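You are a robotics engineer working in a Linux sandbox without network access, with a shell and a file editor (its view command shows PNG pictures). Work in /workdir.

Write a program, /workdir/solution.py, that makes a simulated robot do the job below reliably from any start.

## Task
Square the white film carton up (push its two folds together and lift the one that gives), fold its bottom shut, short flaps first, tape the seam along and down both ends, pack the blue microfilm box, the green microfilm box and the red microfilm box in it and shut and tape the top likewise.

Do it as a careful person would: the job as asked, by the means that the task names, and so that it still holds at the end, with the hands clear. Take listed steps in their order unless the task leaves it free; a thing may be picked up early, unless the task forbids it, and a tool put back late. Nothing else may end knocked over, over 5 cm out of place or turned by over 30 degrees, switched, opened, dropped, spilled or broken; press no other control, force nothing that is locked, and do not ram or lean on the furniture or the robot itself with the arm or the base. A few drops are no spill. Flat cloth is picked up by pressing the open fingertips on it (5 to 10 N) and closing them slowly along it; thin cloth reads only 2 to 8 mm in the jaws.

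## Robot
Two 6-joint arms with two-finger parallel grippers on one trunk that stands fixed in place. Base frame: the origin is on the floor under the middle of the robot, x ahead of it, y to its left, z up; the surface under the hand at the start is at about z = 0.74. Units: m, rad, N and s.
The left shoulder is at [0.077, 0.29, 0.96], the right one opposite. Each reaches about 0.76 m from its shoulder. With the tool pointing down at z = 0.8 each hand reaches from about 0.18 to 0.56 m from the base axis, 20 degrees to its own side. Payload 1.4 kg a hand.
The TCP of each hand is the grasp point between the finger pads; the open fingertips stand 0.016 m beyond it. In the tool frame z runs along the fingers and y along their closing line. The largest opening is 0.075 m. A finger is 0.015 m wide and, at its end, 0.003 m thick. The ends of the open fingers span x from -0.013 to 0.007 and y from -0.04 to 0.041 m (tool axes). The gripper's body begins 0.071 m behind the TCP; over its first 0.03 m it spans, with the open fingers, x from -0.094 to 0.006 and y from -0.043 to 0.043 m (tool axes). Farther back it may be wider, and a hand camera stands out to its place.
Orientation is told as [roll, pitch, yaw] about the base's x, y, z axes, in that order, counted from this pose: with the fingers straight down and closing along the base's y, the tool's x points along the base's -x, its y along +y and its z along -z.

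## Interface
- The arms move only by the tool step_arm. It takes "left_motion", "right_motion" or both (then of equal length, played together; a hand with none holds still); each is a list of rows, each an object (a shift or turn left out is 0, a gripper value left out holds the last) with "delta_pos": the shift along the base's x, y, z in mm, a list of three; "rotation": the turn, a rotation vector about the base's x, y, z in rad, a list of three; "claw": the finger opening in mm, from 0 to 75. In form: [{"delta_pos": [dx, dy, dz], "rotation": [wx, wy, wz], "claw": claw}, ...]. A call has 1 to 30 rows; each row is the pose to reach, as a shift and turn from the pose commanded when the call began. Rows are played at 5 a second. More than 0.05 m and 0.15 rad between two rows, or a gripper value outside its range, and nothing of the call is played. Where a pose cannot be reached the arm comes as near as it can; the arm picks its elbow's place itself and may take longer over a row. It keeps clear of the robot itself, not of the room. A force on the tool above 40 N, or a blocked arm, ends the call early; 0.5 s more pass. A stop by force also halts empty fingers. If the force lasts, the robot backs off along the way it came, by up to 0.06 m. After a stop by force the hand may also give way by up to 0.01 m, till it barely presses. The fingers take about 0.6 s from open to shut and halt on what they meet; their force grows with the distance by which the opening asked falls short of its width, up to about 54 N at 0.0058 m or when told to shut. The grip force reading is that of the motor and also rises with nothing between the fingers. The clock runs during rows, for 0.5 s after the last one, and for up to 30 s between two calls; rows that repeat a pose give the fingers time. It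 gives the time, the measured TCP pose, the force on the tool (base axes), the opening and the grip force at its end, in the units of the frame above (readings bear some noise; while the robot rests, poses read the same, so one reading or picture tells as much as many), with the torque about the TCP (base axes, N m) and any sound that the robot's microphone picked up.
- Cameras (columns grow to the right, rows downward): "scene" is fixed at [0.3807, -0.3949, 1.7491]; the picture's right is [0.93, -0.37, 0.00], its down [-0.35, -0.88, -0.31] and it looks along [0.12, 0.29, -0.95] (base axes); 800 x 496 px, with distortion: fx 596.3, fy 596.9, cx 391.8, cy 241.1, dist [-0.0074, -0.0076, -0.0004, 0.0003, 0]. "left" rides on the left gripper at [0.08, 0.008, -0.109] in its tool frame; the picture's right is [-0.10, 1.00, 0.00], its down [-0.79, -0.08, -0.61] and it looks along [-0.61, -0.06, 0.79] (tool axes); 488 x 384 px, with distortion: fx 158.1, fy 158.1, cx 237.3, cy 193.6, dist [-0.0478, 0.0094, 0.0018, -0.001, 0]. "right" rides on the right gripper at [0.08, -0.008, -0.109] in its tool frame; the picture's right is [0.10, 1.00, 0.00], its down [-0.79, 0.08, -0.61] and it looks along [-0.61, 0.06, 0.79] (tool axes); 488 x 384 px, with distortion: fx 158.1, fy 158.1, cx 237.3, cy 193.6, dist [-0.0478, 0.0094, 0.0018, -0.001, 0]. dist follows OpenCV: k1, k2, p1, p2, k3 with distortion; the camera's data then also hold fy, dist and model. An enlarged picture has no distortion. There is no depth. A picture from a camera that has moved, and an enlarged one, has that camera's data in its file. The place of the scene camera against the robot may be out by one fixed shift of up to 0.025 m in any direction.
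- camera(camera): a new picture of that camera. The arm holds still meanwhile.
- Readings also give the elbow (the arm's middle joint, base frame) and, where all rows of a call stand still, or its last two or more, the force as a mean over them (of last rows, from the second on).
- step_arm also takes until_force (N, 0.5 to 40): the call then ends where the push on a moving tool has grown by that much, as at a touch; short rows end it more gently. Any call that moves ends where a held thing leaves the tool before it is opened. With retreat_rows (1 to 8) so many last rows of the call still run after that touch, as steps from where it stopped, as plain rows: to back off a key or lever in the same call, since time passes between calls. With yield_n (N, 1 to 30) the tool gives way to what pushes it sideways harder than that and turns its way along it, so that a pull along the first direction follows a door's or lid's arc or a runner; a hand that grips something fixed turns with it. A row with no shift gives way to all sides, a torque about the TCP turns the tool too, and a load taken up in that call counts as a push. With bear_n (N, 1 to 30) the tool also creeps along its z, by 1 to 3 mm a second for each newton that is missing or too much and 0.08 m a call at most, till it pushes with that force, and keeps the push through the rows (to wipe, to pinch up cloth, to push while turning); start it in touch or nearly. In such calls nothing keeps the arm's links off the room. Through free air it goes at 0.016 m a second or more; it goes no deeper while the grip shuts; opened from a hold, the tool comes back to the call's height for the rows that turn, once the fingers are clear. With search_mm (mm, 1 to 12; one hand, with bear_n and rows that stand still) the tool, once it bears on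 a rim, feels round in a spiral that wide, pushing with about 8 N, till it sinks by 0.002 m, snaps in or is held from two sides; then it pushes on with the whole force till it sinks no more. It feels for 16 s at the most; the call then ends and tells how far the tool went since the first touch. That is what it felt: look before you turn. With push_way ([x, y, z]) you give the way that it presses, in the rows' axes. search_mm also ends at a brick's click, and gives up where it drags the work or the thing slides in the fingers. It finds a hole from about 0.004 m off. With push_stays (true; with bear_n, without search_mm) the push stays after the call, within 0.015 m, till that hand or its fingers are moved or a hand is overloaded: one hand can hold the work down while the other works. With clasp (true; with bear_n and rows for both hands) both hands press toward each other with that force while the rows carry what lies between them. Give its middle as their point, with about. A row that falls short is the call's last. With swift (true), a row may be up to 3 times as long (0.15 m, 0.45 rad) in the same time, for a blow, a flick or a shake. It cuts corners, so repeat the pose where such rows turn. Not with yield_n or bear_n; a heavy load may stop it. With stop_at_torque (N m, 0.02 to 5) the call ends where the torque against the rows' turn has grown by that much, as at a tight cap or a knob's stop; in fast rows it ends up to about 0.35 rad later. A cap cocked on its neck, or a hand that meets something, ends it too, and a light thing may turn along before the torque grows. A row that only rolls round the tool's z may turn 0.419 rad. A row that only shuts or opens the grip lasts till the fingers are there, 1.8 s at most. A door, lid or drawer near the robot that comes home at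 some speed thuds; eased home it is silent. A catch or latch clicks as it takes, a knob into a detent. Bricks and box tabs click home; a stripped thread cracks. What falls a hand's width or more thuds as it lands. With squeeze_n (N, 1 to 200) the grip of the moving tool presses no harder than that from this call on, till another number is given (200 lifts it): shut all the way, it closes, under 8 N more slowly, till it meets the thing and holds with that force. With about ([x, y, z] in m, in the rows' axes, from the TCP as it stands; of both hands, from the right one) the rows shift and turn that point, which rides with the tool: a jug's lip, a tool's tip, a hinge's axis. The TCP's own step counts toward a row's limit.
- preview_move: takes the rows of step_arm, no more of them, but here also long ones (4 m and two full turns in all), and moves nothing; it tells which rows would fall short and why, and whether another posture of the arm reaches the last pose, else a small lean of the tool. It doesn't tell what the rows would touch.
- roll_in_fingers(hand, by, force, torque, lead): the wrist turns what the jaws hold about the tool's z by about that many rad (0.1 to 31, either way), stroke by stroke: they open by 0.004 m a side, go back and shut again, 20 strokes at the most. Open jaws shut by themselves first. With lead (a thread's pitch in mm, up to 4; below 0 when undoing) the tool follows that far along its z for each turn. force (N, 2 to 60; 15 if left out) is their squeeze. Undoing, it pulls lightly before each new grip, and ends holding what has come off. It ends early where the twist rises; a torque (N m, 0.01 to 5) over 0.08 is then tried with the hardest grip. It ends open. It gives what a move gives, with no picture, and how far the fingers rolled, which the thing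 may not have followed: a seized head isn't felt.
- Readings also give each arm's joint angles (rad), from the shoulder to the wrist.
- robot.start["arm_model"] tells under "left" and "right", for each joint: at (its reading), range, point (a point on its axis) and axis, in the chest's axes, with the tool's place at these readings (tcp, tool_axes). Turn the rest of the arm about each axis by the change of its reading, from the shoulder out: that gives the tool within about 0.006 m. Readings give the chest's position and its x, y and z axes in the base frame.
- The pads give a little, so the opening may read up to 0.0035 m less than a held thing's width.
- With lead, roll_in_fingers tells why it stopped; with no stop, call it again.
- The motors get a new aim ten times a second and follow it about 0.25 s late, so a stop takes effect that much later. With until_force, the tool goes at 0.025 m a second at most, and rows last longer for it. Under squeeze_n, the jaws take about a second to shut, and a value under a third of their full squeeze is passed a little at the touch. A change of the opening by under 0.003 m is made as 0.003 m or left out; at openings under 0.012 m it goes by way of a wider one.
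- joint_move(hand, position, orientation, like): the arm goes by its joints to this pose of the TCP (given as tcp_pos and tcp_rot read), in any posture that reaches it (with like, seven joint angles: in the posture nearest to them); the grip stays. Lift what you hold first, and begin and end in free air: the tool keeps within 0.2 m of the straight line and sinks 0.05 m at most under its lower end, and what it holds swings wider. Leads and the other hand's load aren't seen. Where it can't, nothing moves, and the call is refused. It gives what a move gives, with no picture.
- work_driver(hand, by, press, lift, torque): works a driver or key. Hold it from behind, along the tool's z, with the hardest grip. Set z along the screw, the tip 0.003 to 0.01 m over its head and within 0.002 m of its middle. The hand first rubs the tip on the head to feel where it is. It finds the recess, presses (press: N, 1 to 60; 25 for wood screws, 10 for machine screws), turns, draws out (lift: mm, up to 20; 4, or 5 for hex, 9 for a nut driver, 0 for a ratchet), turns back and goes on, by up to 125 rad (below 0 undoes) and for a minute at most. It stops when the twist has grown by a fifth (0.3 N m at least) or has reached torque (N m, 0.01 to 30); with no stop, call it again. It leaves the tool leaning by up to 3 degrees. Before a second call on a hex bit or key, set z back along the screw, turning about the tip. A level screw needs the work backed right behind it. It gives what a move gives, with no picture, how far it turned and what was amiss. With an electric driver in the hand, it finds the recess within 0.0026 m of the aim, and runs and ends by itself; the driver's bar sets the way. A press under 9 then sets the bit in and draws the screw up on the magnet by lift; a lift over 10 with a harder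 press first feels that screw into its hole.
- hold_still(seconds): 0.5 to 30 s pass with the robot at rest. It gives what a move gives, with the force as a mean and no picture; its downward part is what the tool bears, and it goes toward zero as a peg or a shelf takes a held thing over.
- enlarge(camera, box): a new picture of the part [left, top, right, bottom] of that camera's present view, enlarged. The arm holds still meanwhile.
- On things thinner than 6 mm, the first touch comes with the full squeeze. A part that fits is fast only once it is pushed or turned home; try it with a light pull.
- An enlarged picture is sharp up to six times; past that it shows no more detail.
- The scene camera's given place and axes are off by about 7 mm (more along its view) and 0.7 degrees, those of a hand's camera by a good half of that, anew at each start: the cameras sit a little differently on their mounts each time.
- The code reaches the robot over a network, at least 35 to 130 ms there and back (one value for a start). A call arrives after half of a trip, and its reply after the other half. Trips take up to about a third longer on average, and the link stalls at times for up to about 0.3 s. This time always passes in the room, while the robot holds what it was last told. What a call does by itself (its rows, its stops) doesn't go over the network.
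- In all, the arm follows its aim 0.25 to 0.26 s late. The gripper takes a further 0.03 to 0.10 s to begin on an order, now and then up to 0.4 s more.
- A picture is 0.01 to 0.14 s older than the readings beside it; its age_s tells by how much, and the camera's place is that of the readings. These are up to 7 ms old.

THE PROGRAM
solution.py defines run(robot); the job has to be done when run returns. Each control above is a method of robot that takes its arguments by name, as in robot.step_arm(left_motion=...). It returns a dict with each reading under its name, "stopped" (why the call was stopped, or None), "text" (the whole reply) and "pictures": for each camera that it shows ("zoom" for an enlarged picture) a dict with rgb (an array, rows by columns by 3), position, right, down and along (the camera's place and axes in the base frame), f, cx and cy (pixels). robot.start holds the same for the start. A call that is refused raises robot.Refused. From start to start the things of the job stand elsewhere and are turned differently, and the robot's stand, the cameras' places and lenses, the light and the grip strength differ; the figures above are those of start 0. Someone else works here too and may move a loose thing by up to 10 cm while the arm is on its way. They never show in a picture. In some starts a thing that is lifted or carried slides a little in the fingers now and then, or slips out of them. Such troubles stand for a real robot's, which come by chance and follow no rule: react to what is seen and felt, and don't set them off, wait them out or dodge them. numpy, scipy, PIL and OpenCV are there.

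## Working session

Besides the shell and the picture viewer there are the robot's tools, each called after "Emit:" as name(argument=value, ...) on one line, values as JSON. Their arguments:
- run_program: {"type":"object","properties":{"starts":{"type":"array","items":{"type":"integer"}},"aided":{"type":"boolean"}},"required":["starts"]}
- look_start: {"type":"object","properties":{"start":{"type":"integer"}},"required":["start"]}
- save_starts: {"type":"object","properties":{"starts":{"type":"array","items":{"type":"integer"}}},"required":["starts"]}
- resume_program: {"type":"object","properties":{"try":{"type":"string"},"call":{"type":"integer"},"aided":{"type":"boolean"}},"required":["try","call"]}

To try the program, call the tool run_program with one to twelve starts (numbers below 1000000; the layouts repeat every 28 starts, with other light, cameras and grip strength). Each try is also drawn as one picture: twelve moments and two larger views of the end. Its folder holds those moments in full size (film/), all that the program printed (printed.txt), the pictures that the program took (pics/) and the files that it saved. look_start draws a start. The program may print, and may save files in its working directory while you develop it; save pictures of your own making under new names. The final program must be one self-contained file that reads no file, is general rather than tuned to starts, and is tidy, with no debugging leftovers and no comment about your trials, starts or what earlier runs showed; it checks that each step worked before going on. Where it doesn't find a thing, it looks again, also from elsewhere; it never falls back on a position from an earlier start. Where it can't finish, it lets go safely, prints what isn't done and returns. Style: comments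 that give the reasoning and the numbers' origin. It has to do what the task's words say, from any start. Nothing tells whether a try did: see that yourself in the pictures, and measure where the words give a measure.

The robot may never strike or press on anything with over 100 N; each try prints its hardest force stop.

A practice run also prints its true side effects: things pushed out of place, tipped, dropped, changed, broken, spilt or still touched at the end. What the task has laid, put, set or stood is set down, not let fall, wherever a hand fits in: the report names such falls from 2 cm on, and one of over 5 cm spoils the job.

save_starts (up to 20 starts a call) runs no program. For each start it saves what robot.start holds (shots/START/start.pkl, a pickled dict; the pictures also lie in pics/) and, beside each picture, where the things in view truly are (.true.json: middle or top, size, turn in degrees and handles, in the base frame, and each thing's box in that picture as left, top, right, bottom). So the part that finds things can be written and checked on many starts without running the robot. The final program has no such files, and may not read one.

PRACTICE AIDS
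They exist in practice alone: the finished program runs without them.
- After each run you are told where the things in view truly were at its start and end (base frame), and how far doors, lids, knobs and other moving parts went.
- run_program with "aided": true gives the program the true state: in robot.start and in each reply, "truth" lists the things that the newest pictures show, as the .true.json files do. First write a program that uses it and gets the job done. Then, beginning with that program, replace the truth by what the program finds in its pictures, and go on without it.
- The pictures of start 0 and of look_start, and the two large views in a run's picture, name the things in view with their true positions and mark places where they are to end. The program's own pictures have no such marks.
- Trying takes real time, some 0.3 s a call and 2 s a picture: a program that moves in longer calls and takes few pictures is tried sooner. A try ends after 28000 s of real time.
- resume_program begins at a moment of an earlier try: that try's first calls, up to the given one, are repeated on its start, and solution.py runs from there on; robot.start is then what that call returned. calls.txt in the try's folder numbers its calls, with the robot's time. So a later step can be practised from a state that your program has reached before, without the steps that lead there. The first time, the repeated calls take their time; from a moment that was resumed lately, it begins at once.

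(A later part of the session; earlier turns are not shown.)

```bash
cd /workdir && cat p/50_carry.py
```

```text
# ---------------------------------------------------------------- taking and setting down

HOVER = 0.065                              # from here the hand's camera shows the whole thing between the fingers
# Grips in the order of preference. Far things are only reached with a leaning or tilted hand.
GUN_GRIPS = [gun_grip(flip, x, lean, side + tilt) for x in (-0.07, -0.055, -0.1, -0.125)
             for tilt in (0, 10, -10, 20, -20, 30, -30) for lean in (0, 15, -15, 30, -30, 45)
             for flip in (-1, 1) for side in (0, 180)]
GUN_GRIPS = [grip for grip in GUN_GRIPS
             if Room({"head": HEAD}).gaps(moved_balls(grip, gripper_balls(JAWS_OPEN)))[0] > 0.003]
TAPING_GRIP = gun_grip(1, -0.05)           # near the roll, so that the roller's lever on the wrist is short
TURNING_GRIP = -0.125                      # so near the handle's end that this swings through between the fingers
TURNING_PLACE = flat_pose(0.55, -0.49, rad(155), TABLE + GUN_HALF[2])      # of that grip; the best for the arm's joints
# For packing, the hand is straight and set toward the camera's side, which must pass outside the near flap.
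PACKING_GRIPS = [box_grip(flip, 0.018 * flip, 0, tilt) for tilt in (0, 12, -12) for flip in (1, -1)]
BOX_GRIPS = [box_grip(flip, x, lean, tilt, 0.02) for tilt in (0, 10, -10, 20, -20, 30, -30, 40, -40)
             for lean in (0, 20, -20, 40, -40, 60, -60) for x in (0, -0.022, 0.022) for flip in (1, -1)]


def settled(grip):
    """Jaws that shut askew on a light thing roll it square to them, about its length."""
    return pose(grip[:3, 3], rot(EX, -math.atan(grip[2, 1] / grip[1, 1])) @ grip[:3, :3])


class Carrier(Eyes):
    """Takes loose things and sets them down."""

    def __init__(self, robot):
        super().__init__(robot)
        self.held = {}                     # hand: name, grip and where the thing was taken from
        self.home = {}                     # where each thing was first taken from

    def fits(self, name, T, grip, room, least):
        """Whether the open hand can come down to this grip on the thing at T, and lift it."""
        poses = [T @ grip, backed(T @ grip, HOVER), raised(T @ grip, 0.035)]
        return self.clearance(KINDS[name].hand, poses, gripper_balls(JAWS_OPEN), room, 0.08) > least

    def grip(self, name, choose):
        """Grip a thing as choose(pose) says. The hand's camera has the last word on where it is, as it may
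        have been moved while the arm was on its way."""
        kind = KINDS[name]
        hand, unseen = kind.hand, None
        for _ in range(6):
            if name not in self.loose:
                self.find(name)
            before = self.loose[name]
            grip = choose(before)
            self.travel(hand, backed(before @ grip, HOVER), JAWS_OPEN, margin=0.02)
            seen = self.spot(name, hand, before)
            log("    take", name, xy_yaw(before), seen is not None and xy_yaw(seen))  #D
            if seen is None and (unseen is None or apart(unseen, before)[0] > 0.008):
                unseen = self.loose.pop(name)
                continue
            if seen is None:                   # it has been found at this place twice, so that will do
                seen = before
            shift, turn = apart(before, seen)
            if shift > 0.035 or turn > rad(20):
                self.loose[name] = seen
                continue
            T = self.loose[name] = between(before, seen, 0.9 if name == "gun" else 0.6)
            if not all(self.arm[hand].ik(P) is not None for P in (T @ grip, raised(T @ grip, 0.034))):
                continue
            self.move(hand, [backed(T @ grip, HOVER - 0.015), T @ grip], step=0.012, turn=0.06, rest=1)
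            self.jaws(hand, 0.0, squeeze_n=kind.squeeze)
            self.wait(0.5)
            log("    width", self.width(hand))  #D
            if not -0.006 < self.width(hand) - kind.width < 0.016:
                self.jaws(hand, JAWS_OPEN)
                self.move(hand, backed(T @ grip, HOVER), step=0.02)
                continue
            self.held[hand] = name, settled(grip), self.loose.pop(name)
            self.home.setdefault(name, T)
            self.carry(hand, settled(grip), kind.balls, kind.weight, kind.middle)
            return
        raise Failed("the %s could not be gripped" % kind.title)

    def lift(self, hand):
        self.move(hand, self.pushing(hand, raised(self.aim[hand], 0.03)), step=0.01, rest=2)
        self.check_grip(hand)

    def take(self, name, choose):
        self.grip(name, choose)
        self.lift(KINDS[name].hand)

    def check_grip(self, hand):
        kind = KINDS[self.held[hand][0]]
        if self.width(hand) < kind.width - 0.008:
            raise Failed("the %s has slipped out of the fingers" % kind.title)

    def lower(self, hand, T):
        """Bring the hand down to 3 mm below T, so that what it holds rests before the jaws open. That lands
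        sooner if it has slid in the fingers; 12 N is more than the joints' friction shows."""
        for height in (0.015, 0.009, 0.003, -0.003):
            self.move(hand, self.pushing(hand, raised(T, height)), step=0.008, rest=1)
            if self.reply[hand + "_ft_force"][2] > 12:
                return raised(T, height + 0.003)
        return T

    def set_down(self, hand, T):
        """Stand what the hand holds at T, and see that it stays there."""
        name, grip, _ = self.held[hand]
        self.travel(hand, raised(T @ grip, 0.03), margin=0.02, step=0.03)
        self.check_grip(hand)
        landed = self.lower(hand, T @ grip)
        log("    landed", (landed - T @ grip)[2, 3], self.reply[hand + "_ft_force"])  #D
        self.release(hand)
        self.move(hand, landed, JAWS_OPEN, rest=3)
        self.loose[name] = T
        self.move(hand, backed(T @ grip, HOVER), step=0.02)
        seen = self.spot(name, hand, T)
        log("    set", name, xy_yaw(T), seen is not None and xy_yaw(seen))  #D
        if seen is None or apart(seen, T)[0] > 0.025 or apart(seen, T)[1] > rad(15):
            self.find(name)

    def release(self, hand):
        del self.held[hand]
        self.carry(hand)

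    def shift(self, name, grips, choices):
        """Move a thing to a place from the first of these lists that a grip can bring it to."""
        chosen = []

        def choose(T):
            chosen[:] = self.plan_shift(name, T, grips, choices)[1:]
            if not chosen:
                del self.loose[name]       # so that it is looked for afresh
                raise Failed("no grip reaches the " + KINDS[name].title)
            return chosen[0]

        self.take(name, choose)
        self.set_down(KINDS[name].hand, chosen[1])

    def plan_shift(self, name, T, grips, choices):
        """The least gap that the hand keeps, a grip and a place; nothing if no grip serves."""
        room = self.room([name])
        for least in KINDS[name].gaps:
            fitting = [grip for grip in grips if self.fits(name, T, grip, room, least)]
            for grip, place in ((grip, place) for places in choices for grip in fitting for place in places):
                if self.fits(name, place, settled(grip), room, least):
                    return least, grip, place
        return ()

    def free(self, name, places, gap):
        """Those of the places at which the thing keeps this gap to all others."""
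        room = self.room([name, "table", "stand"])
        return [T for T in places if room.gaps(moved_balls(T, KINDS[name].balls)).min() > gap]

    def bring_gun(self, *choices):
        """Lay the gun at a place from the first of these lists that can be reached. After a fall it may lie
        any way round, and the wrist can't turn it right round at once; then it is laid down in between."""
        for _ in range(7):
            if "gun" not in self.loose:
                self.find("gun")
            T = self.loose["gun"]
            side = UPSIDE_DOWN if T[2, 2] < 0 else np.eye(4)
            goals = [[TURNING_PLACE @ side @ pose([-TURNING_GRIP, -HANDLE_Y, 0])]] if T[2, 2] < 0 else list(choices)
            if not any(close_to(T, goal, 0.018, 8) for places in goals for goal in places):
                stops = [flat_pose(0.46, -0.53, yaw_of(goals[0][0]) + rad(turn), T[2, 3]) @ side
                         for turn in (0, 40, -40, 80, -80, 120, -120, 160, -160)]
                self.shift("gun", GUN_GRIPS, goals + [[S] for S in self.free("gun", stops, 0.015)
                                                      if not close_to(S, T, 0.03, 20)])
            elif T[2, 2] > 0:
                return
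            else:
                self.turn_gun_over()
        raise Failed("the tape gun does not stay where it is laid")

    def turn_gun_over(self):
        """Raise the handle till the gun hangs from it, swing the roller past the vertical, and lay the gun
        down on its other side. All the while it pivots between the pads."""
        tilt = 180 * (self.loose["gun"][2, 2] < 0)
        self.take("gun", lambda T: gun_grip(1, TURNING_GRIP, -22, tilt))
        _, grip, T = self.held["right"]
        plane = flat_pose(*app(T, (TURNING_GRIP, HANDLE_Y, 0))[:2], yaw_of(T), T[2, 3])
        length = GUN_HALF[0] - TURNING_GRIP

        def tool(along, up, lean):
            return backed(plane @ pose([along, 0, up], rot(EY, -rad(lean)) @ axes(-EZ, EX)), -0.008)

        self.carry("right")
        # Held with 15 N it hangs within 10 degrees of the vertical; the full grip bears it 35 degrees out.
        self.move("right", tool(0, length, -40), 0.0, step=0.012, rest=3, squeeze_n=15)
        self.view(); self.view("right")  #D
        self.jaws("right", 0.0, squeeze_n=200)
        self.move("right", tool(0, length, -75), turn=0.05, rest=2)
        self.view(); self.view("right")  #D
        self.check_grip("right")
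        way = [tool(0.8 * length * (math.sin(a) - math.sin(rad(25))),
                    length * math.cos(a) - GUN_HALF[2] * (1 - math.sin(a)), np.interp(a, rad([25, 90]), [-75, -15]))
               for a in rad(np.linspace(25, 90, 8))]
        self.move("right", way, step=0.01, turn=0.05, rest=2)
        self.release("right")
        self.jaws("right", JAWS_OPEN)
        self.move("right", backed(self.aim["right"], HOVER), step=0.02)
        self.find("gun")
```

```bash
cd /workdir && sed -n 290,330p p/60_job.py; cat p/55_tape.py p/30_things.py
```

```text
            span = left[1] - right[1]
            log("    span", span, left, right, self.reply["left_ft_force"], self.reply["right_ft_force"])  #D
            if abs(span - 2 * (LONG + CARD)) > 0.022:
                raise Failed("the fingertips have not met the carton's end walls")
        arm = pivot - (WIDE + CARD) * EX
        arc = [goal @ pose(rot(EY, rad(angle)) @ arm - (WALL + FLAP) * EX) for angle in np.linspace(66, 90, 5)]
        height = np.linalg.norm(arm) + 0.016
        after = Carton(goal, upper=carton.lower, lower=carton.upper)
        self.maybe = [after, replace(carton, place=goal)]
        carry([pose(app(carton.place, [pivot[0] + 0.05, 0, height]), goal[:3, :3])], 10, 0.008)
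        carry([moved(arc[0], [-0.01, 0, TABLE + height - arc[0][2, 3]])], 10, 0.012)
        self.wait(1)
        self.view()  #D
        carry(arc, 10, 0.008)
        self.go(*tips(arc[-1], 10, back=0.004), step=0.006)
        self.go(*tips(arc[-1], 0, back=0.026), step=0.012)
        self.carton = after
        self.look()
        if self.carton.standing:
            raise Failed("the carton has not turned over")

    def crease(self, most):
        """Fold both short flaps in at once, so that the pushes cancel. Held down for a while, they spring
        back only halfway. Between slippery fingertips the open tube would fold up flat again, so the pads
        do the first part; from there on the flaps themselves keep it square."""
        def tips(shape, *angles):
            return [[self.carton.top() @ shape(SIDE[h], angle) for angle in angles] for h in HANDS]

        if self.carton.upper[1] < 20:
            for hand, (T,) in zip(HANDS, tips(fork, -16)):
                self.travel(hand, backed(T, 0.06), FORK, margin=0.015)
            self.check_carton()
            self.go(*tips(fork, -16, *range(-5, 56, 5)), step=0.012)
            self.wait(8)
            self.view()  #D
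            self.go(*tips(fork, *range(50, 14, -5)))
            self.go(*[backed(self.aim[h], 0.055) for h in HANDS], step=0.02)
            self.carton.upper = (0, 25, 0, 25)
            self.look()
        for hand, (T,) in zip(HANDS, tips(creaser, 0)):
            self.travel(hand, T, 0.0, margin=0.015)


# ---------------------------------------------------------------- taping

ROLLER_FORCE = 6                           # N; the tape takes from about 3 N on
# The tape is heard to come off the roll once every 20 mm: that makes 3 times for a tail and 12 for the seam.
TAIL, SEAM = 3, 12


class Taper:
    """Leads the gun's roller over the shut carton. Points are y, z and the gun's lean, in the frame of the
    carton's top; `out` is the normal of a face. At the end of its long lever the roller is up to 10 mm
    from where it is read, so the faces are felt for, and the way along them is counted by ear."""

    def __init__(self, hands, top):
        self.hands, self.top = hands, top
        self.offset = 0.004 * EX           # where the roller is read, less where it truly is; it sags toward the robot
        self.rips = 0
        self.seat, self.slip = self.hub(), np.zeros(3)         # the gun is gripped, but not yet lifted

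    def hub(self):
        return spot_hub(self.hands.view("right"), self.hands.at("right") @ inv(TAPING_GRIP))

    def watch(self):
        """Follow the gun as it slips in the fingers; True if it has since the last look. It slides along its
        handle, or it pivots between the pads, which moves the roller 2.3 times as far as the hub."""
        slip = (self.hub() - self.seat) * (1, 0, 2.3)
        log("    slip", (1e3 * slip).round(), dev_hub(self))  #D
        if np.linalg.norm(slip) > 0.04:
            raise Failed("the tape gun has slipped too far in the fingers")
        if np.linalg.norm(slip - self.slip) < 0.005:
            return False
        self.slip = slip
        return True

    def roller(self):
        return app(inv(TAPING_GRIP), ROLLER + self.slip)

    def tool(self, point, shift=0.0):
        return self.top @ moved(gun_at(*point), self.offset + shift) @ pose(-self.slip) @ TAPING_GRIP

    def aim(self, point, out=EZ, lift=0.0, force=0.0):
        return self.hands.pushing("right", self.tool(point, out * lift), -force * self.top[:3, :3] @ out, self.roller())

    def height(self, point, out):
        """How far the roller stands off the face, as that is thought to lie."""
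        return np.dot(out, app(inv(self.top) @ self.hands.at("right"), self.roller()) - self.offset - (0, *point[:2]))

    def lead(self, *aims):
        self.hands.move("right", list(aims), step=0.005, turn=0.05, rest=1)
        self.hands.check_grip("right")
        if "snap" in self.hands.heard and self.rips < TAIL:        # it had caught on the other seam's tail
            self.rips = 0
        self.rips += "rip" in self.hands.heard
        log("      roller", (1e3 * (app(inv(self.top) @ self.hands.at("right"), self.roller()) - self.offset)).round(), (1e3 * self.offset).round(), self.hands.heard, dev_roller(self) if self.hands.heard and self.rips % 3 == 0 else "")  #D

    def feel(self, point, out, start=0.016):
        """Come down on a face till the roller stays behind its aim. In free air it trails by 4 mm at most."""
        self.watch()
        for lift in np.arange(start, -0.035, -0.005):
            self.lead(self.aim(point, out, lift))
            height = self.height(point, out)
            if height > lift + 0.007:
                self.offset += out * height
                log("    felt", dev_roller(self))  #D
                return
        raise Failed("the roller does not meet the carton")

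    def press(self, point, out):
        """Roll on to a point. False if the roller has gone over an edge."""
        self.lead(self.aim(point, out, 0, ROLLER_FORCE))
        if self.height(point, out) < -0.006 and abs(point[0]) > 0.08 and point[1] > -0.025:
            return False
        self.offset += out * self.height(point, out)
        return True

    def lay(self, points, out, total):
        """Roll through the points, less than 20 mm apart, till the tape has been heard so often in all.
        Returns the point reached."""
        k = last = 0
        shifts = [0.012, -0.024, 0.034, -0.044]
        while k < len(points) and self.rips < total:
            before = self.rips
            if not self.press(points[k], out):
                if k > 1 or not shifts:
                    break
                # It has slipped off backward, so it is set down again a little farther on.
                self.lead(self.aim(points[0], out, 0.012))
                self.offset += 0.007 * unit([0, *np.subtract(points[1], points[0])[:2]])
                self.lead(self.aim(points[0], out, 0.012), self.aim(points[0], out))
                k, shifts = -1, shifts[:-1]
            elif self.rips > before:
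                last = k
            elif math.dist(points[k][:2], points[last][:2]) > 0.038:
                if not shifts:
                    break
                # The tape only takes within 13 mm of the seam. So go back and, unless a slip is to blame, try
                # to one side, then the other.
                self.lead(self.aim(points[k], out), self.aim(points[k], out, 0.012))
                if not self.watch():
                    self.offset[0] += shifts.pop(0)
                self.lead(self.aim(points[last], out, 0.012), self.aim(points[last], out))
                k = last - 1
            k += 1
        if self.rips < total:
            raise Failed("the tape has not taken all along")
        return points[min(max(k, 1), len(points)) - 1]


# ---------------------------------------------------------------- the things of the job
# Sizes are those of the job's own things, measured once from enlarged pictures.

TABLE = 0.74
LONG, WIDE, CARD = 0.12, 0.085, 0.0035     # half length and width between the inner faces; thickness
WALL, END_WALL, FLAP = 0.058, 0.0545, 0.085    # half heights of the long and short walls; flap length
OPEN, SHUT = (0, 0, 0, 0), (90, 90, 90, 90)    # flap angles: near, left, far, right
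SPRUNG = 42                                # where a long flap that has been shut springs back to
BOX = np.array([0.049, 0.02, 0.049])       # half sizes of a microfilm box
COLOURS = ("blue", "green", "red")
FLAT = 2.0                                 # degrees between the walls of the flat carton
JAWS_OPEN = 0.072
FORK = 0.04
STRADDLE = 0.05                            # the opening with which one hand holds both long flaps down


@dataclass
class Carton:
    """The carton at a place on the table: x away from the robot, y along its length to the left.
    Lying, the place is under its lower long wall and the upper flaps face the robot."""
    place: np.ndarray
    standing: bool = False
    square: float = 90.0                   # angle between a long and a short wall
    upper: tuple = OPEN
    lower: tuple = OPEN
    taped: bool = False                    # whether tape holds the upper flaps down
    sealed: bool = False                   # and whether it runs all the way, down both ends

    def middle(self):
        """The frame in the middle of the tube, z toward the upper flaps."""
        if self.standing:
            return self.place @ pose(EZ * (WALL + (FLAP if self.lower == OPEN else CARD)))
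        a = rad(self.square)
        return self.place @ pose([0, -WIDE * math.cos(a), WIDE * math.sin(a) + CARD], rot(EY, -np.pi / 2))

    def top(self):
        """The frame in the middle of the opening, at the height of the long flaps' creases."""
        return self.middle() @ pose(EZ * WALL)

    def plates(self):
        """Walls and flaps as boxes: a pose and half sizes each."""
        a, middle, plates = rad(self.square), self.middle(), {}
        across = WIDE * np.array([math.sin(a), -math.cos(a), 0])
        corners = [-across - LONG * EY, -across + LONG * EY, across + LONG * EY, across - LONG * EY]
        for i in range(4):
            p, q = corners[i], corners[(i + 1) % 4]
            along, half, height = unit(q - p), np.linalg.norm(q - p) / 2, (WALL, END_WALL)[i % 2]
            out = np.cross(EZ, along)
            plates["wall %d" % i] = (middle @ pose((p + q + out * CARD) / 2, axes(out, along)),
                                     [half, height, CARD / 2])
            for end, angles in ((1, self.upper), (-1, self.lower)):
                c, s = math.cos(rad(angles[i])), math.sin(rad(angles[i]))
                way, face = end * EZ * c - out * s, out * c + end * EZ * s
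                centre = (p + q + way * FLAP + face * CARD) / 2 + end * EZ * height
                plates["flap %d %d" % (i, end)] = (middle @ pose(centre, axes(face, along)),
                                                   [half, FLAP / 2, CARD / 2])
        return plates


# The tape gun's frame, as it lies: x from the handle to the roller, z up. The tape leaves toward +y.
ROLLER, ROLLER_R = np.array([0.141, -0.05, 0.0]), 0.0125
ROLL, ROLL_R = np.array([0.034, 0.0075, 0.0]), 0.055
HANDLE_Y, GUN_HALF = -0.017, np.array([0.154, 0.063, 0.029])
UPSIDE_DOWN = pose(np.zeros(3), np.diag([1.0, -1.0, -1.0]))
HEAD = (pose([0.066, 0, 0]), (0.088, *GUN_HALF[1:]))
HANDLE = (pose([-0.092, HANDLE_Y, 0]), (0.0615, 0.011, 0.015))
GUN_BALLS = np.array([(x, HANDLE_Y, 0, 0.016) for x in np.linspace(-0.14, -0.03, 6)]
                     + [(*(ROLL + 0.03 * rot(EZ, a)[:, 0]), 0.029) for a in np.arange(8) * np.pi / 4]
                     + [(x, y, z, 0.0125) for x, y in ((0.141, -0.05), (0.137, -0.03), (0.11, -0.028))
                        for z in (-0.016, 0.016)])
BOX_BALLS = np.array([(x, 0, z, 0.02) for x in np.linspace(-0.032, 0.032, 3) for z in np.linspace(-0.029, 0.029, 3)])


@dataclass(frozen=True)
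class Kind:
    """What is needed to find, grip and carry a loose thing."""
    title: str
    hand: str
    lookouts: list                         # places and headings from which that hand looks for it
    blocks: list                           # its shape as an obstacle
    balls: np.ndarray                      # and as a load
    width: float                           # in the jaws
    gaps: tuple                            # between the open hand and other things: wanted, and the least
    squeeze: float
    weight: float
    middle: tuple = (0, 0, 0)


BOX_LOOKOUTS = [(0.38, 0.1, 1.04, -20), (0.46, 0.2, 1.04, -20), (0.46, 0.4, 1.04, 0), (0.3, 0, 1.04, -40)]
GUN_LOOKOUTS = [(0.42, -0.5, 0.96, -20), (0.4, -0.62, 0.96, -20), (0.32, -0.42, 1.0, -20), (0.25, -0.66, 1.0, -20)]
KINDS = {colour: Kind(colour + " box", "left", BOX_LOOKOUTS, [(np.eye(4), BOX)], BOX_BALLS,
                      width=0.04, gaps=(0.012, 0.003), squeeze=20, weight=1.5) for colour in COLOURS}
KINDS["gun"] = Kind("tape gun", "right", GUN_LOOKOUTS, [HEAD, HANDLE], GUN_BALLS,
                    width=0.022, gaps=(0.003,), squeeze=200, weight=4.3, middle=(0.02, 0, 0))


def leaning(side, lean, pitch=0.0, turn=0.0):
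    """Fingers down and closing along x, the wrist leaning toward the side's end (+1 left) and back toward
    the robot by pitch, all turned about the vertical. The camera is on the left. Angles in degrees."""
    down = [0, -side * math.sin(rad(lean)), -math.cos(rad(lean))]
    return rot(EZ, rad(turn)) @ rot(EY, -rad(pitch)) @ axes(down, EY)


def on_flap(out, crease, angle, r):
    """A point on a flap's outer face, r from its crease, with the flap's direction and outward normal."""
    c, s = math.cos(rad(angle)), math.sin(rad(angle))
    way, face = EZ * c - out * s, out * c + EZ * s
    return crease + way * r + face * CARD, way, face


def fork(side, angle):
    """Jaws open by FORK astride a short flap, with the pad of the outer finger on it."""
    point, _, _ = on_flap(side * EY, side * EY * LONG - EZ * CARD, angle, 0.062)
    lean = np.interp(angle, [0, 55], [0, 18])
    return tip_pose(point, rot(EX, -side * rad(lean)) @ rot(EY, -rad(43)) @ DOWN, TIP + side * EY * FORK / 2)


def creaser(side, angle):
    """Shut fingertips on the middle of a short flap. The left hand has its slanted side toward the flap,
    so it must lean farther to stay clear of it."""
    point, _, face = on_flap(side * EY, side * EY * LONG - EZ * CARD, angle, 0.06)
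    lean = np.interp(angle, [0, 105], [58, 34] if side > 0 else [42, 20])
    return tip_pose(point + 0.0015 * face, leaning(side, lean, 15 if side > 0 else 25))


def presser(height):
    """The right gripper with its slanted side level, which is long enough to lie on both short flaps."""
    z = rot(EZ, rad(2)) @ rot(EX, -rad(49.5)) @ EY
    return tip_pose([-0.034, 0.066, height], axes(z, EZ), (-0.006, 0, 0.016))


def flap_grip(side):
    """Jaws on the left or right short flap, in the frame of the carton's middle. So high up, the arms only
    reach with their wrists well back."""
    return pose([-0.012, side * (LONG + CARD / 2), END_WALL + FLAP - 0.01], rot(EY, -rad(43)) @ DOWN)


def edge_grip(slant, bend=0.0):
    """The left jaws on the free edge of the far long flap, in the frame of the carton's middle. They point
    to the right, slant degrees from square to that edge, and bend the flap outward."""
    R = axes(-EZ * math.cos(rad(slant)) - EY * math.sin(rad(slant)), -EZ)
    return pose([WIDE + CARD / 2, 0.02, WALL + FLAP - 0.014], rot(EY, rad(bend)) @ R)


def long_grip(side, angle):
    """The left jaws round the left edge of the far (+1) or near long flap. They point nearly along its
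    crease, so that folding it is mostly a roll of the wrist."""
    point, way, face = on_flap(side * EX, side * EX * WIDE, angle, 0.052)
    slant = rad(70 if side > 0 else 80)
    return pose(point - face * CARD / 2 + EY * 0.103, axes(-way * math.cos(slant) - EY * math.sin(slant), -way))


def anchor(angle, lift=0.0):
    """The right fingertips on the far flap, as upright as the wrist allows, so that their pads bite."""
    point, _, face = on_flap(EX, EX * WIDE, angle, 0.055)
    return tip_pose(point + face * lift - EY * 0.075, leaning(-1, 11, 10))


def holder(angle, lift=0.0):
    """The left hand, open by STRADDLE, with its near fingertip on the near flap. When that is shut, the
    other fingertip is on the far flap."""
    point, _, face = on_flap(-EX, -EX * WIDE, angle, WIDE - 0.018)
    R = leaning(1, 36, np.interp(angle, [0, 90], [15, 0]), 22)
    return tip_pose(point + face * lift + EY * 0.078, R, TIP - np.sign(R[0, 1]) * EY * (STRADDLE / 2 + 0.001))


def steadier(lift=0.0):
    """The shut left fingertips on the lid. Of all poses this keeps the left arm farthest above the right
    one, while that leads the gun down the left end wall."""
    heading = rot(EZ, rad(-42))
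    R = axes(heading @ rot(EY, -rad(32)) @ -EZ, -heading[:, 0]) @ rot(EZ, rad(-26))
    return tip_pose([-0.018, 0.062, CARD + lift], R)


def clasp(side, slant, turn):
    """A shut hand's tips at the origin, on an end wall; a slant of 90 degrees is square to it. Only the
    pads bite, and they only touch within 30 degrees of that. The hand is rolled by turn, top away."""
    z = rot(EY, rad(25)) @ [math.cos(rad(slant)), -side * math.sin(rad(slant)), 0]
    return tip_pose(np.zeros(3), axes(z, -side * EY) @ rot(EZ, -side * rad(turn)), (0.005, 0, 0.016))


def gun_grip(flip, x, lean=0, tilt=0):
    """The tool in the gun's frame, from above on the handle; flip 1 has the camera toward the roller.
    With a lean the wrist stays back toward the handle's end. A tilt turns it about the handle.
    It goes as deep as leaves 5 mm under the lower one of the open fingertips."""
    t = rad(tilt)
    depth = (GUN_HALF[2] - 0.005 - (JAWS_OPEN / 2 + 0.003) * abs(math.sin(t))) / abs(math.cos(t)) - TIP[2]
    return backed(pose([x, HANDLE_Y, 0], rot(EX, t) @ rot(EY, -rad(lean)) @ axes(-EZ, flip * EX)), -depth)


def box_grip(flip, x=0.0, lean=0, tilt=0, depth=0.014):
    """The tool in a box's frame (x along it, z up), on its two large faces and depth below its top."""
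    return pose([x, 0, BOX[2] - depth], rot(EX, rad(tilt)) @ rot(EY, -rad(lean)) @ axes(-EZ, flip * EX))


def gun_at(y, z, lean):
    """The gun's pose with its roller over the seam, the handle leaning to the left by lean degrees."""
    return tip_pose([0, y, z], axes(-EX, -rot(EX, -rad(lean)) @ EZ), ROLLER)
```

```bash
cd /workdir && cat p/20_hands.py p/00_geo.py
```

```text
# ---------------------------------------------------------------- moving

ARM_GAP = 0.03                             # the robot refuses to bring its arms much nearer to each other
NO_BALLS = np.zeros((0, 4))
LONGEST_ROW = 0.048, 0.145                 # m and rad, just within what the robot accepts
FELL_SHORT = re.compile(r"(\w+) hand out of reach.*?row (\d+).*?short by ([\d.]+) m and ([\d.]+)")


def rows_along(ways, step, turn):
    """Rows, each a pose for every hand, that lead them together through their lists of poses."""
    rows = []
    for k in range(min(map(len, ways.values())) - 1):
        n = max(1, math.ceil(max(max(np.divide(apart(w[k], w[k + 1]), (step, turn))) for w in ways.values())))
        rows += [{h: between(w[k], w[k + 1], (i + 1) / n) for h, w in ways.items()} for i in range(n)]
    return rows


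class Hands:
    """Both arms: what they were last told, where they are, and moves along lines or round obstacles."""

    def __init__(self, robot):
        self.robot = robot
        self.reply = robot.start
        # The robot's own model of each arm gives poses as they are read and told. Ours gives them as they
        # truly are, once the zeros of its joints are known; all but `read` and `told` goes by ours.
        self.model = {h: Arm(robot.start, h) for h in HANDS}
        self.arm = {h: Arm(robot.start, h) for h in HANDS}
        self.told = {h: self.read(h) for h in HANDS}
        self.aim = dict(self.told)
        self.load = {h: NO_BALLS for h in HANDS}               # balls of what is carried, in the tool frame
        self.weight = {h: [] for h in HANDS}                   # and its weight as a load
        self.pressing = set()                                  # hands that stay where they bear on something
        self.heard = ""                                        # the sounds during the last move

    def obstacles(self):
        return {}

    def read(self, hand):
        turn = Rotation.from_euler("xyz", self.reply[hand + "_tcp_rot"]).as_matrix()
        return pose(self.reply[hand + "_tcp_pos"], turn @ DOWN)

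    def at(self, hand):
        q = self.joints(hand)
        return self.arm[hand].fk(q) @ inv(self.model[hand].fk(q)) @ self.read(hand)

    def as_read(self, hand, T):
        q = self.arm[hand].ik(T, -1.0)
        if q is None:
            raise Failed("a pose is out of reach")
        return self.model[hand].fk(q)

    def set_zeros(self, hand, zeros):
        self.arm[hand].at = self.model[hand].at - zeros
        self.aim[hand] = self.at(hand)

    def joints(self, hand):
        return np.array(self.reply[hand + "_joint angles"])[JOINTS]

    def width(self, hand):
        return self.reply[hand + "_width"]

    def shape(self, hand, opening=None):
        return np.vstack([gripper_balls(self.width(hand) if opening is None else opening), self.load[hand]])

    def carry(self, hand, grip=None, balls=NO_BALLS, weight=0.0, middle=(0, 0, 0)):
        """Note what a hand holds; grip is the tool's pose in the thing's frame."""
        back = np.eye(4) if grip is None else inv(grip)
        self.load[hand] = moved_balls(back, balls)
        self.weight[hand] = [(app(back, middle), -weight * EZ)]

    def pushing(self, hand, T, force=(0, 0, 0), at=TIP):
        """The aim with which the tool rests at T, bears what it carries and pushes with this force."""
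        return self.arm[hand].against(T, self.weight[hand] + [(at, -np.asarray(force, float))])

    def wait(self, seconds):
        self.reply = self.robot.hold_still(seconds=seconds)

    def go(self, left=None, right=None, step=0.03, turn=0.1, claw=None, rest=0, **options):
        """Straight moves through one pose or a list of them for each hand, by step and turn a row, with
        `rest` still rows at the end. claw gives openings in m."""
        claw = claw or {}
        goals = {h: T if isinstance(T, list) else [T] for h, T in zip(HANDS, (left, right)) if T is not None}
        ways = {h: [self.told[h]] + [self.as_read(h, T) for T in goals[h]] for h in goals}
        count = max([len(w) for w in ways.values()] + [2])
        ways.update({h: [self.told[h]] * count for h in claw if h not in ways})
        rows = rows_along(ways, step, turn)
        rows += rows[-1:] * rest
        self.heard = ""
        try:
            while rows := rows[self.play(rows[:30], claw, options):]:
                rows[:1] = rows_along({h: [self.told[h], rows[0][h]] for h in ways}, *LONGEST_ROW)
        except Failed:
            self.aim.update({h: self.at(h) for h in goals})
            raise
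        self.aim.update({h: goals[h][-1] for h in goals})

    def play(self, rows, claw, options):
        """One call of the robot; returns how many of the rows are done with."""
        told, read = dict(self.told), {h: self.read(h) for h in HANDS}
        motion = {h + "_motion": [{"delta_pos": (1e3 * (row[h][:3, 3] - told[h][:3, 3])).tolist(),
                                   "rotation": rotvec(row[h][:3, :3] @ told[h][:3, :3].T).tolist(),
                                   **({"claw": 1e3 * claw[h]} if h in claw else {})} for row in rows]
                  for h in rows[0]}
        self.reply = self.robot.step_arm(**motion, **options)
        self.heard += str(self.reply.get("heard", ""))
        if why := self.reply["stopped"]:
            # The robot counts on from where both tools were at the stop, so a resting hand has let up, too.
            self.told = {**read, **{h: self.read(h) for h in rows[0]}}
            for h in HANDS:
                if h not in rows[0] and apart(read[h], told[h])[0] > 0.003:
                    self.play(rows_along({h: [read[h], told[h]]}, 0.008, 0.05), {}, {})
            if "left the tool" not in why or any(len(self.load[h]) for h in rows[0]):
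                raise Failed("a move was cut short: " + why.split(";")[0])
            # A flap sliding off an empty hand counts as a lost load, too; that move simply goes on.
            return int(re.search(r"row (\d+)", why).group(1)) - 1
        # A row that falls short is the call's last, and the robot counts on from as far as it got.
        short = FELL_SHORT.findall(self.reply["text"])
        done = min([int(row) for _, row, _, _ in short] + [len(rows)])
        self.told.update(rows[done - 1])
        for h, _, *lack in short:
            before, lack = ([told] + rows)[done - 1][h], np.array(lack, float)
            # The lack is rounded to a millimetre and a degree, so these count alike: 17 rad to the metre.
            share = np.dot(lack, (17, 1)) / (np.dot(apart(before, self.told[h]), (17, 1)) + 1e-6)
            self.told[h] = between(self.told[h], before, min(share, 1.0))
        if any(float(shift) > 0.006 or float(turn) > 0.04 for _, _, shift, turn in short):
            raise Failed("the %s arm does not get where it should" % short[0][0])
        return done

    def move(self, hand, poses, claw=None, **options):
        self.go(**{hand: poses}, claw=None if claw is None else {hand: claw}, **options)

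    def jaws(self, hand, opening, **options):
        self.go(claw={hand: opening}, rest=2, **options)

    def bear(self, hand, force):
        """Push with this force, and no other, from where the tool is, and stay there."""
        self.move(hand, self.pushing(hand, self.at(hand), force), step=0.008, rest=1)
        self.pressing.add(hand)

    def let_up(self, hand):
        self.pressing.discard(hand)
        self.move(hand, self.at(hand), step=0.008, rest=1)
        self.move(hand, raised(self.aim[hand], 0.04), step=0.01)

    def catch_up(self, ends):
        """Soft arms trail what friction holds back, so add what these hands still lack of their ends."""
        for _ in range(3):
            self.go(**{h: moved(self.aim[h], (T - self.at(h))[:3, 3] * [1, 1, 0]) for h, T in ends.items()},
                    step=0.006, rest=2)

    def room(self, ignore=()):
        return Room({name: box for name, box in self.obstacles().items() if not name.startswith(tuple(ignore))})

    def clearance(self, hand, poses, shape, room, margin=0.06):
        """The least gap to the obstacles over these poses; -1 if one of them is out of reach."""
        joints = []
        for T in poses:
            joints.append(self.arm[hand].ik(T, margin))
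            if joints[-1] is None:
                return -1.0
        return min(room.gaps(self.arm[hand].balls(q, shape)).min() for q in joints)

    def gap(self, hand, name, T=None):
        """How near the hand and its load are to the obstacles of this name."""
        room = Room({key: box for key, box in self.obstacles().items() if key.startswith(name)})
        return room.gaps(moved_balls(self.at(hand) if T is None else T, self.shape(hand))).min()

    def back_off(self, hand):
        """Draw the hand back along its fingers, upward or aside, whichever way is the most open."""
        T = self.at(hand)
        ways = [[moved(T, way * d) for d in (0.012, 0.025, 0.04, 0.055)]
                for way in (-T[:3, 2], EZ, unit(EZ - T[:3, 2] * 1.01), SIDE[hand] * EY, -EX)]
        ways = [way for way in ways if self.arm[hand].slack(way[-1]) > 0.03] or ways[:1]
        way = max(ways, key=lambda way: sum(self.gap(hand, "", T) for T in way))
        self.move(hand, self.pushing(hand, way[-1]), step=0.012)

    def withdraw(self, hand, claw=None):
        self.travel(hand, pose([0.3, SIDE[hand] * 0.4, 1.0], rot(EY, -rad(15)) @ DOWN), claw)
        # Free and empty, a hand rests within 4 mm of what it is told; any more is left over from a stop.
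        if not len(self.load[hand]) and np.greater(apart(self.told[hand], self.read(hand)), (0.005, 0.025)).any():
            self.told[hand], self.aim[hand] = self.read(hand), self.at(hand)

    def travel(self, hand, goal, claw=None, ignore=(), margin=0.025, step=0.04):
        """Bring one hand to a pose, round the obstacles and the other arm."""
        arm, other = self.arm[hand], OTHER[hand]
        goal = self.pushing(hand, goal)
        start, end = arm.ik(self.aim[hand], -0.01), arm.ik(goal, 0.0)
        if end is None:
            raise Failed("a pose is out of the %s arm's reach" % hand)
        start = self.joints(hand) if start is None else start
        room = self.room(ignore)
        shape = self.shape(hand) if claw is None else np.vstack([self.shape(hand), gripper_balls(claw)])
        # The robot keeps its arms apart as it reads them, so that gap goes by its own model.
        mine, fellow = thinned(shape), self.model[other].balls(self.joints(other), thinned(self.shape(other)))

        def gaps(q):
            between_arms = ball_gap(self.model[hand].balls(q, mine), fellow)
            return np.append(room.gaps(arm.balls(q, shape)), between_arms - ARM_GAP)

        # What is nearer than the margin at either end may be passed as near as that, but only near that end.
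        ends = [(q, np.minimum(gaps(q), margin) - 0.003) for q in (start, end)]
        if ends[1][1].min() < -0.015:
            log("    goal", dict(zip(room.names + ["arm"], gaps(end).round(3))))  #D
            raise Failed("the %s arm has no room at its goal" % hand)

        def free(q):
            need = np.min([least + 0.06 * np.abs(q - there).max() for there, least in ends], axis=0)
            return np.all(gaps(q) > np.minimum(need, np.maximum(ends[0][1], ends[1][1])))

        way = find_way(start, end, free, np.maximum(arm.lo + 0.05, [-1.6, -1, 0.4, -2, 0, -3]), arm.hi - 0.05)
        if way is None:
            raise Failed("no free way for the %s arm" % hand)
        poses = []
        for a, b in zip(way, way[1:]):
            n = int(max(np.abs(b - a).max() / 0.09, apart(arm.fk(a), arm.fk(b))[0] / (0.8 * step))) + 1
            poses += [arm.fk(a + (b - a) * (i + 1) / n) for i in range(n)] + [arm.fk(b)]
        self.move(hand, poses[:-1], claw, step=step + 0.008, turn=LONGEST_ROW[1])
"""Square up a flat carton, shut and tape its bottom, pack three boxes in it, and shut and tape its top.

The order of work:
 1. Measure the errors of the cameras and of the joints' readings, and find the things.
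 2. Move the tape gun and the boxes out of the way, and square the carton up as it lies.
 3. Stand it bottom up, fold the bottom shut (short flaps first) and tape it: end wall, seam, end wall.
 4. Turn it over by way of its side, and stand the blue, the green and the red box in it.
 5. Shut and tape the top likewise, and put the gun back.

The arms are soft and their force readings are coarse. So a force is set by aiming beyond the contact, as
far as the joints' stiffness asks, and a contact is told by the tool staying behind its aim. Each step is
checked by sight, feel or ear; after a mishap the robot lets go, looks again and goes on from what is there.

Poses are 4 x 4 matrices in the base frame; lengths are in m and forces in N. Angles are in rad, except
those of flaps and of a hand's lean, which are in degrees.
"""

import math
import re
from contextlib import suppress
from dataclasses import dataclass, replace
import cv2
import numpy as np
from scipy.optimize import least_squares
from scipy.spatial.transform import Rotation

EX, EY, EZ = np.eye(3)
DOWN = np.diag([-1.0, 1.0, -1.0])          # tool axes at roll = pitch = yaw = 0
HANDS = ("left", "right")
SIDE = {"left": 1.0, "right": -1.0}        # sign of y on each hand's own side
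OTHER = {"left": "right", "right": "left"}
TIP = np.array([0.0, 0.0, 0.016])          # fingertips in the tool frame
rad = np.radians


class Failed(Exception):
    """A step that did not work."""


# ---------------------------------------------------------------- geometry

def unit(v):
    v = np.asarray(v, float)
    return v / np.linalg.norm(v)


def rot(axis, angle):
    return cv2.Rodrigues(unit(axis) * angle)[0]


def rotvec(R):
    return Rotation.from_matrix(R).as_rotvec()


def pose(p, R=np.eye(3)):
    T = np.eye(4)
    T[:3, :3], T[:3, 3] = R, p
    return T


def inv(T):
    return pose(-T[:3, :3].T @ T[:3, 3], T[:3, :3].T)


def app(T, points):
    return np.asarray(points, float) @ T[:3, :3].T + T[:3, 3]


def axes(z, x):
    """The rotation whose z is as given and whose x is as near to the given one as can be."""
    z = unit(z)
    x = unit(np.asarray(x, float) - z * np.dot(x, z))
    return np.column_stack([x, np.cross(z, x), z])


def tip_pose(p, R, tip=TIP):
    """The tool pose that brings the tool's point `tip` to p."""
    return pose(np.asarray(p, float) - R @ np.asarray(tip, float), R)


def moved(T, shift):
    return pose(T[:3, 3] + shift, T[:3, :3])


def raised(T, height):
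    return moved(T, EZ * height)


def backed(T, distance):
    return moved(T, -T[:3, 2] * distance)


def between(A, B, f):
    turn = rotvec(B[:3, :3] @ A[:3, :3].T)
    return pose(A[:3, 3] + f * (B[:3, 3] - A[:3, 3]), cv2.Rodrigues(turn * f)[0] @ A[:3, :3])


def apart(A, B):
    """Distance and angle between two poses."""
    cosine = (np.trace(A[:3, :3].T @ B[:3, :3]) - 1) / 2
    return np.linalg.norm(A[:3, 3] - B[:3, 3]), math.acos(min(1.0, max(-1.0, cosine)))


def close_to(A, B, distance, degrees):
    return np.less(apart(A, B), (distance, rad(degrees))).all()


def wrap(angle, period=2 * np.pi):
    return (angle + period / 2) % period - period / 2


def flat_pose(x, y, yaw, z=0.0):
    return pose([x, y, z], rot(EZ, yaw))


def yaw_of(T):
    return math.atan2(T[1, 0], T[0, 0])
```

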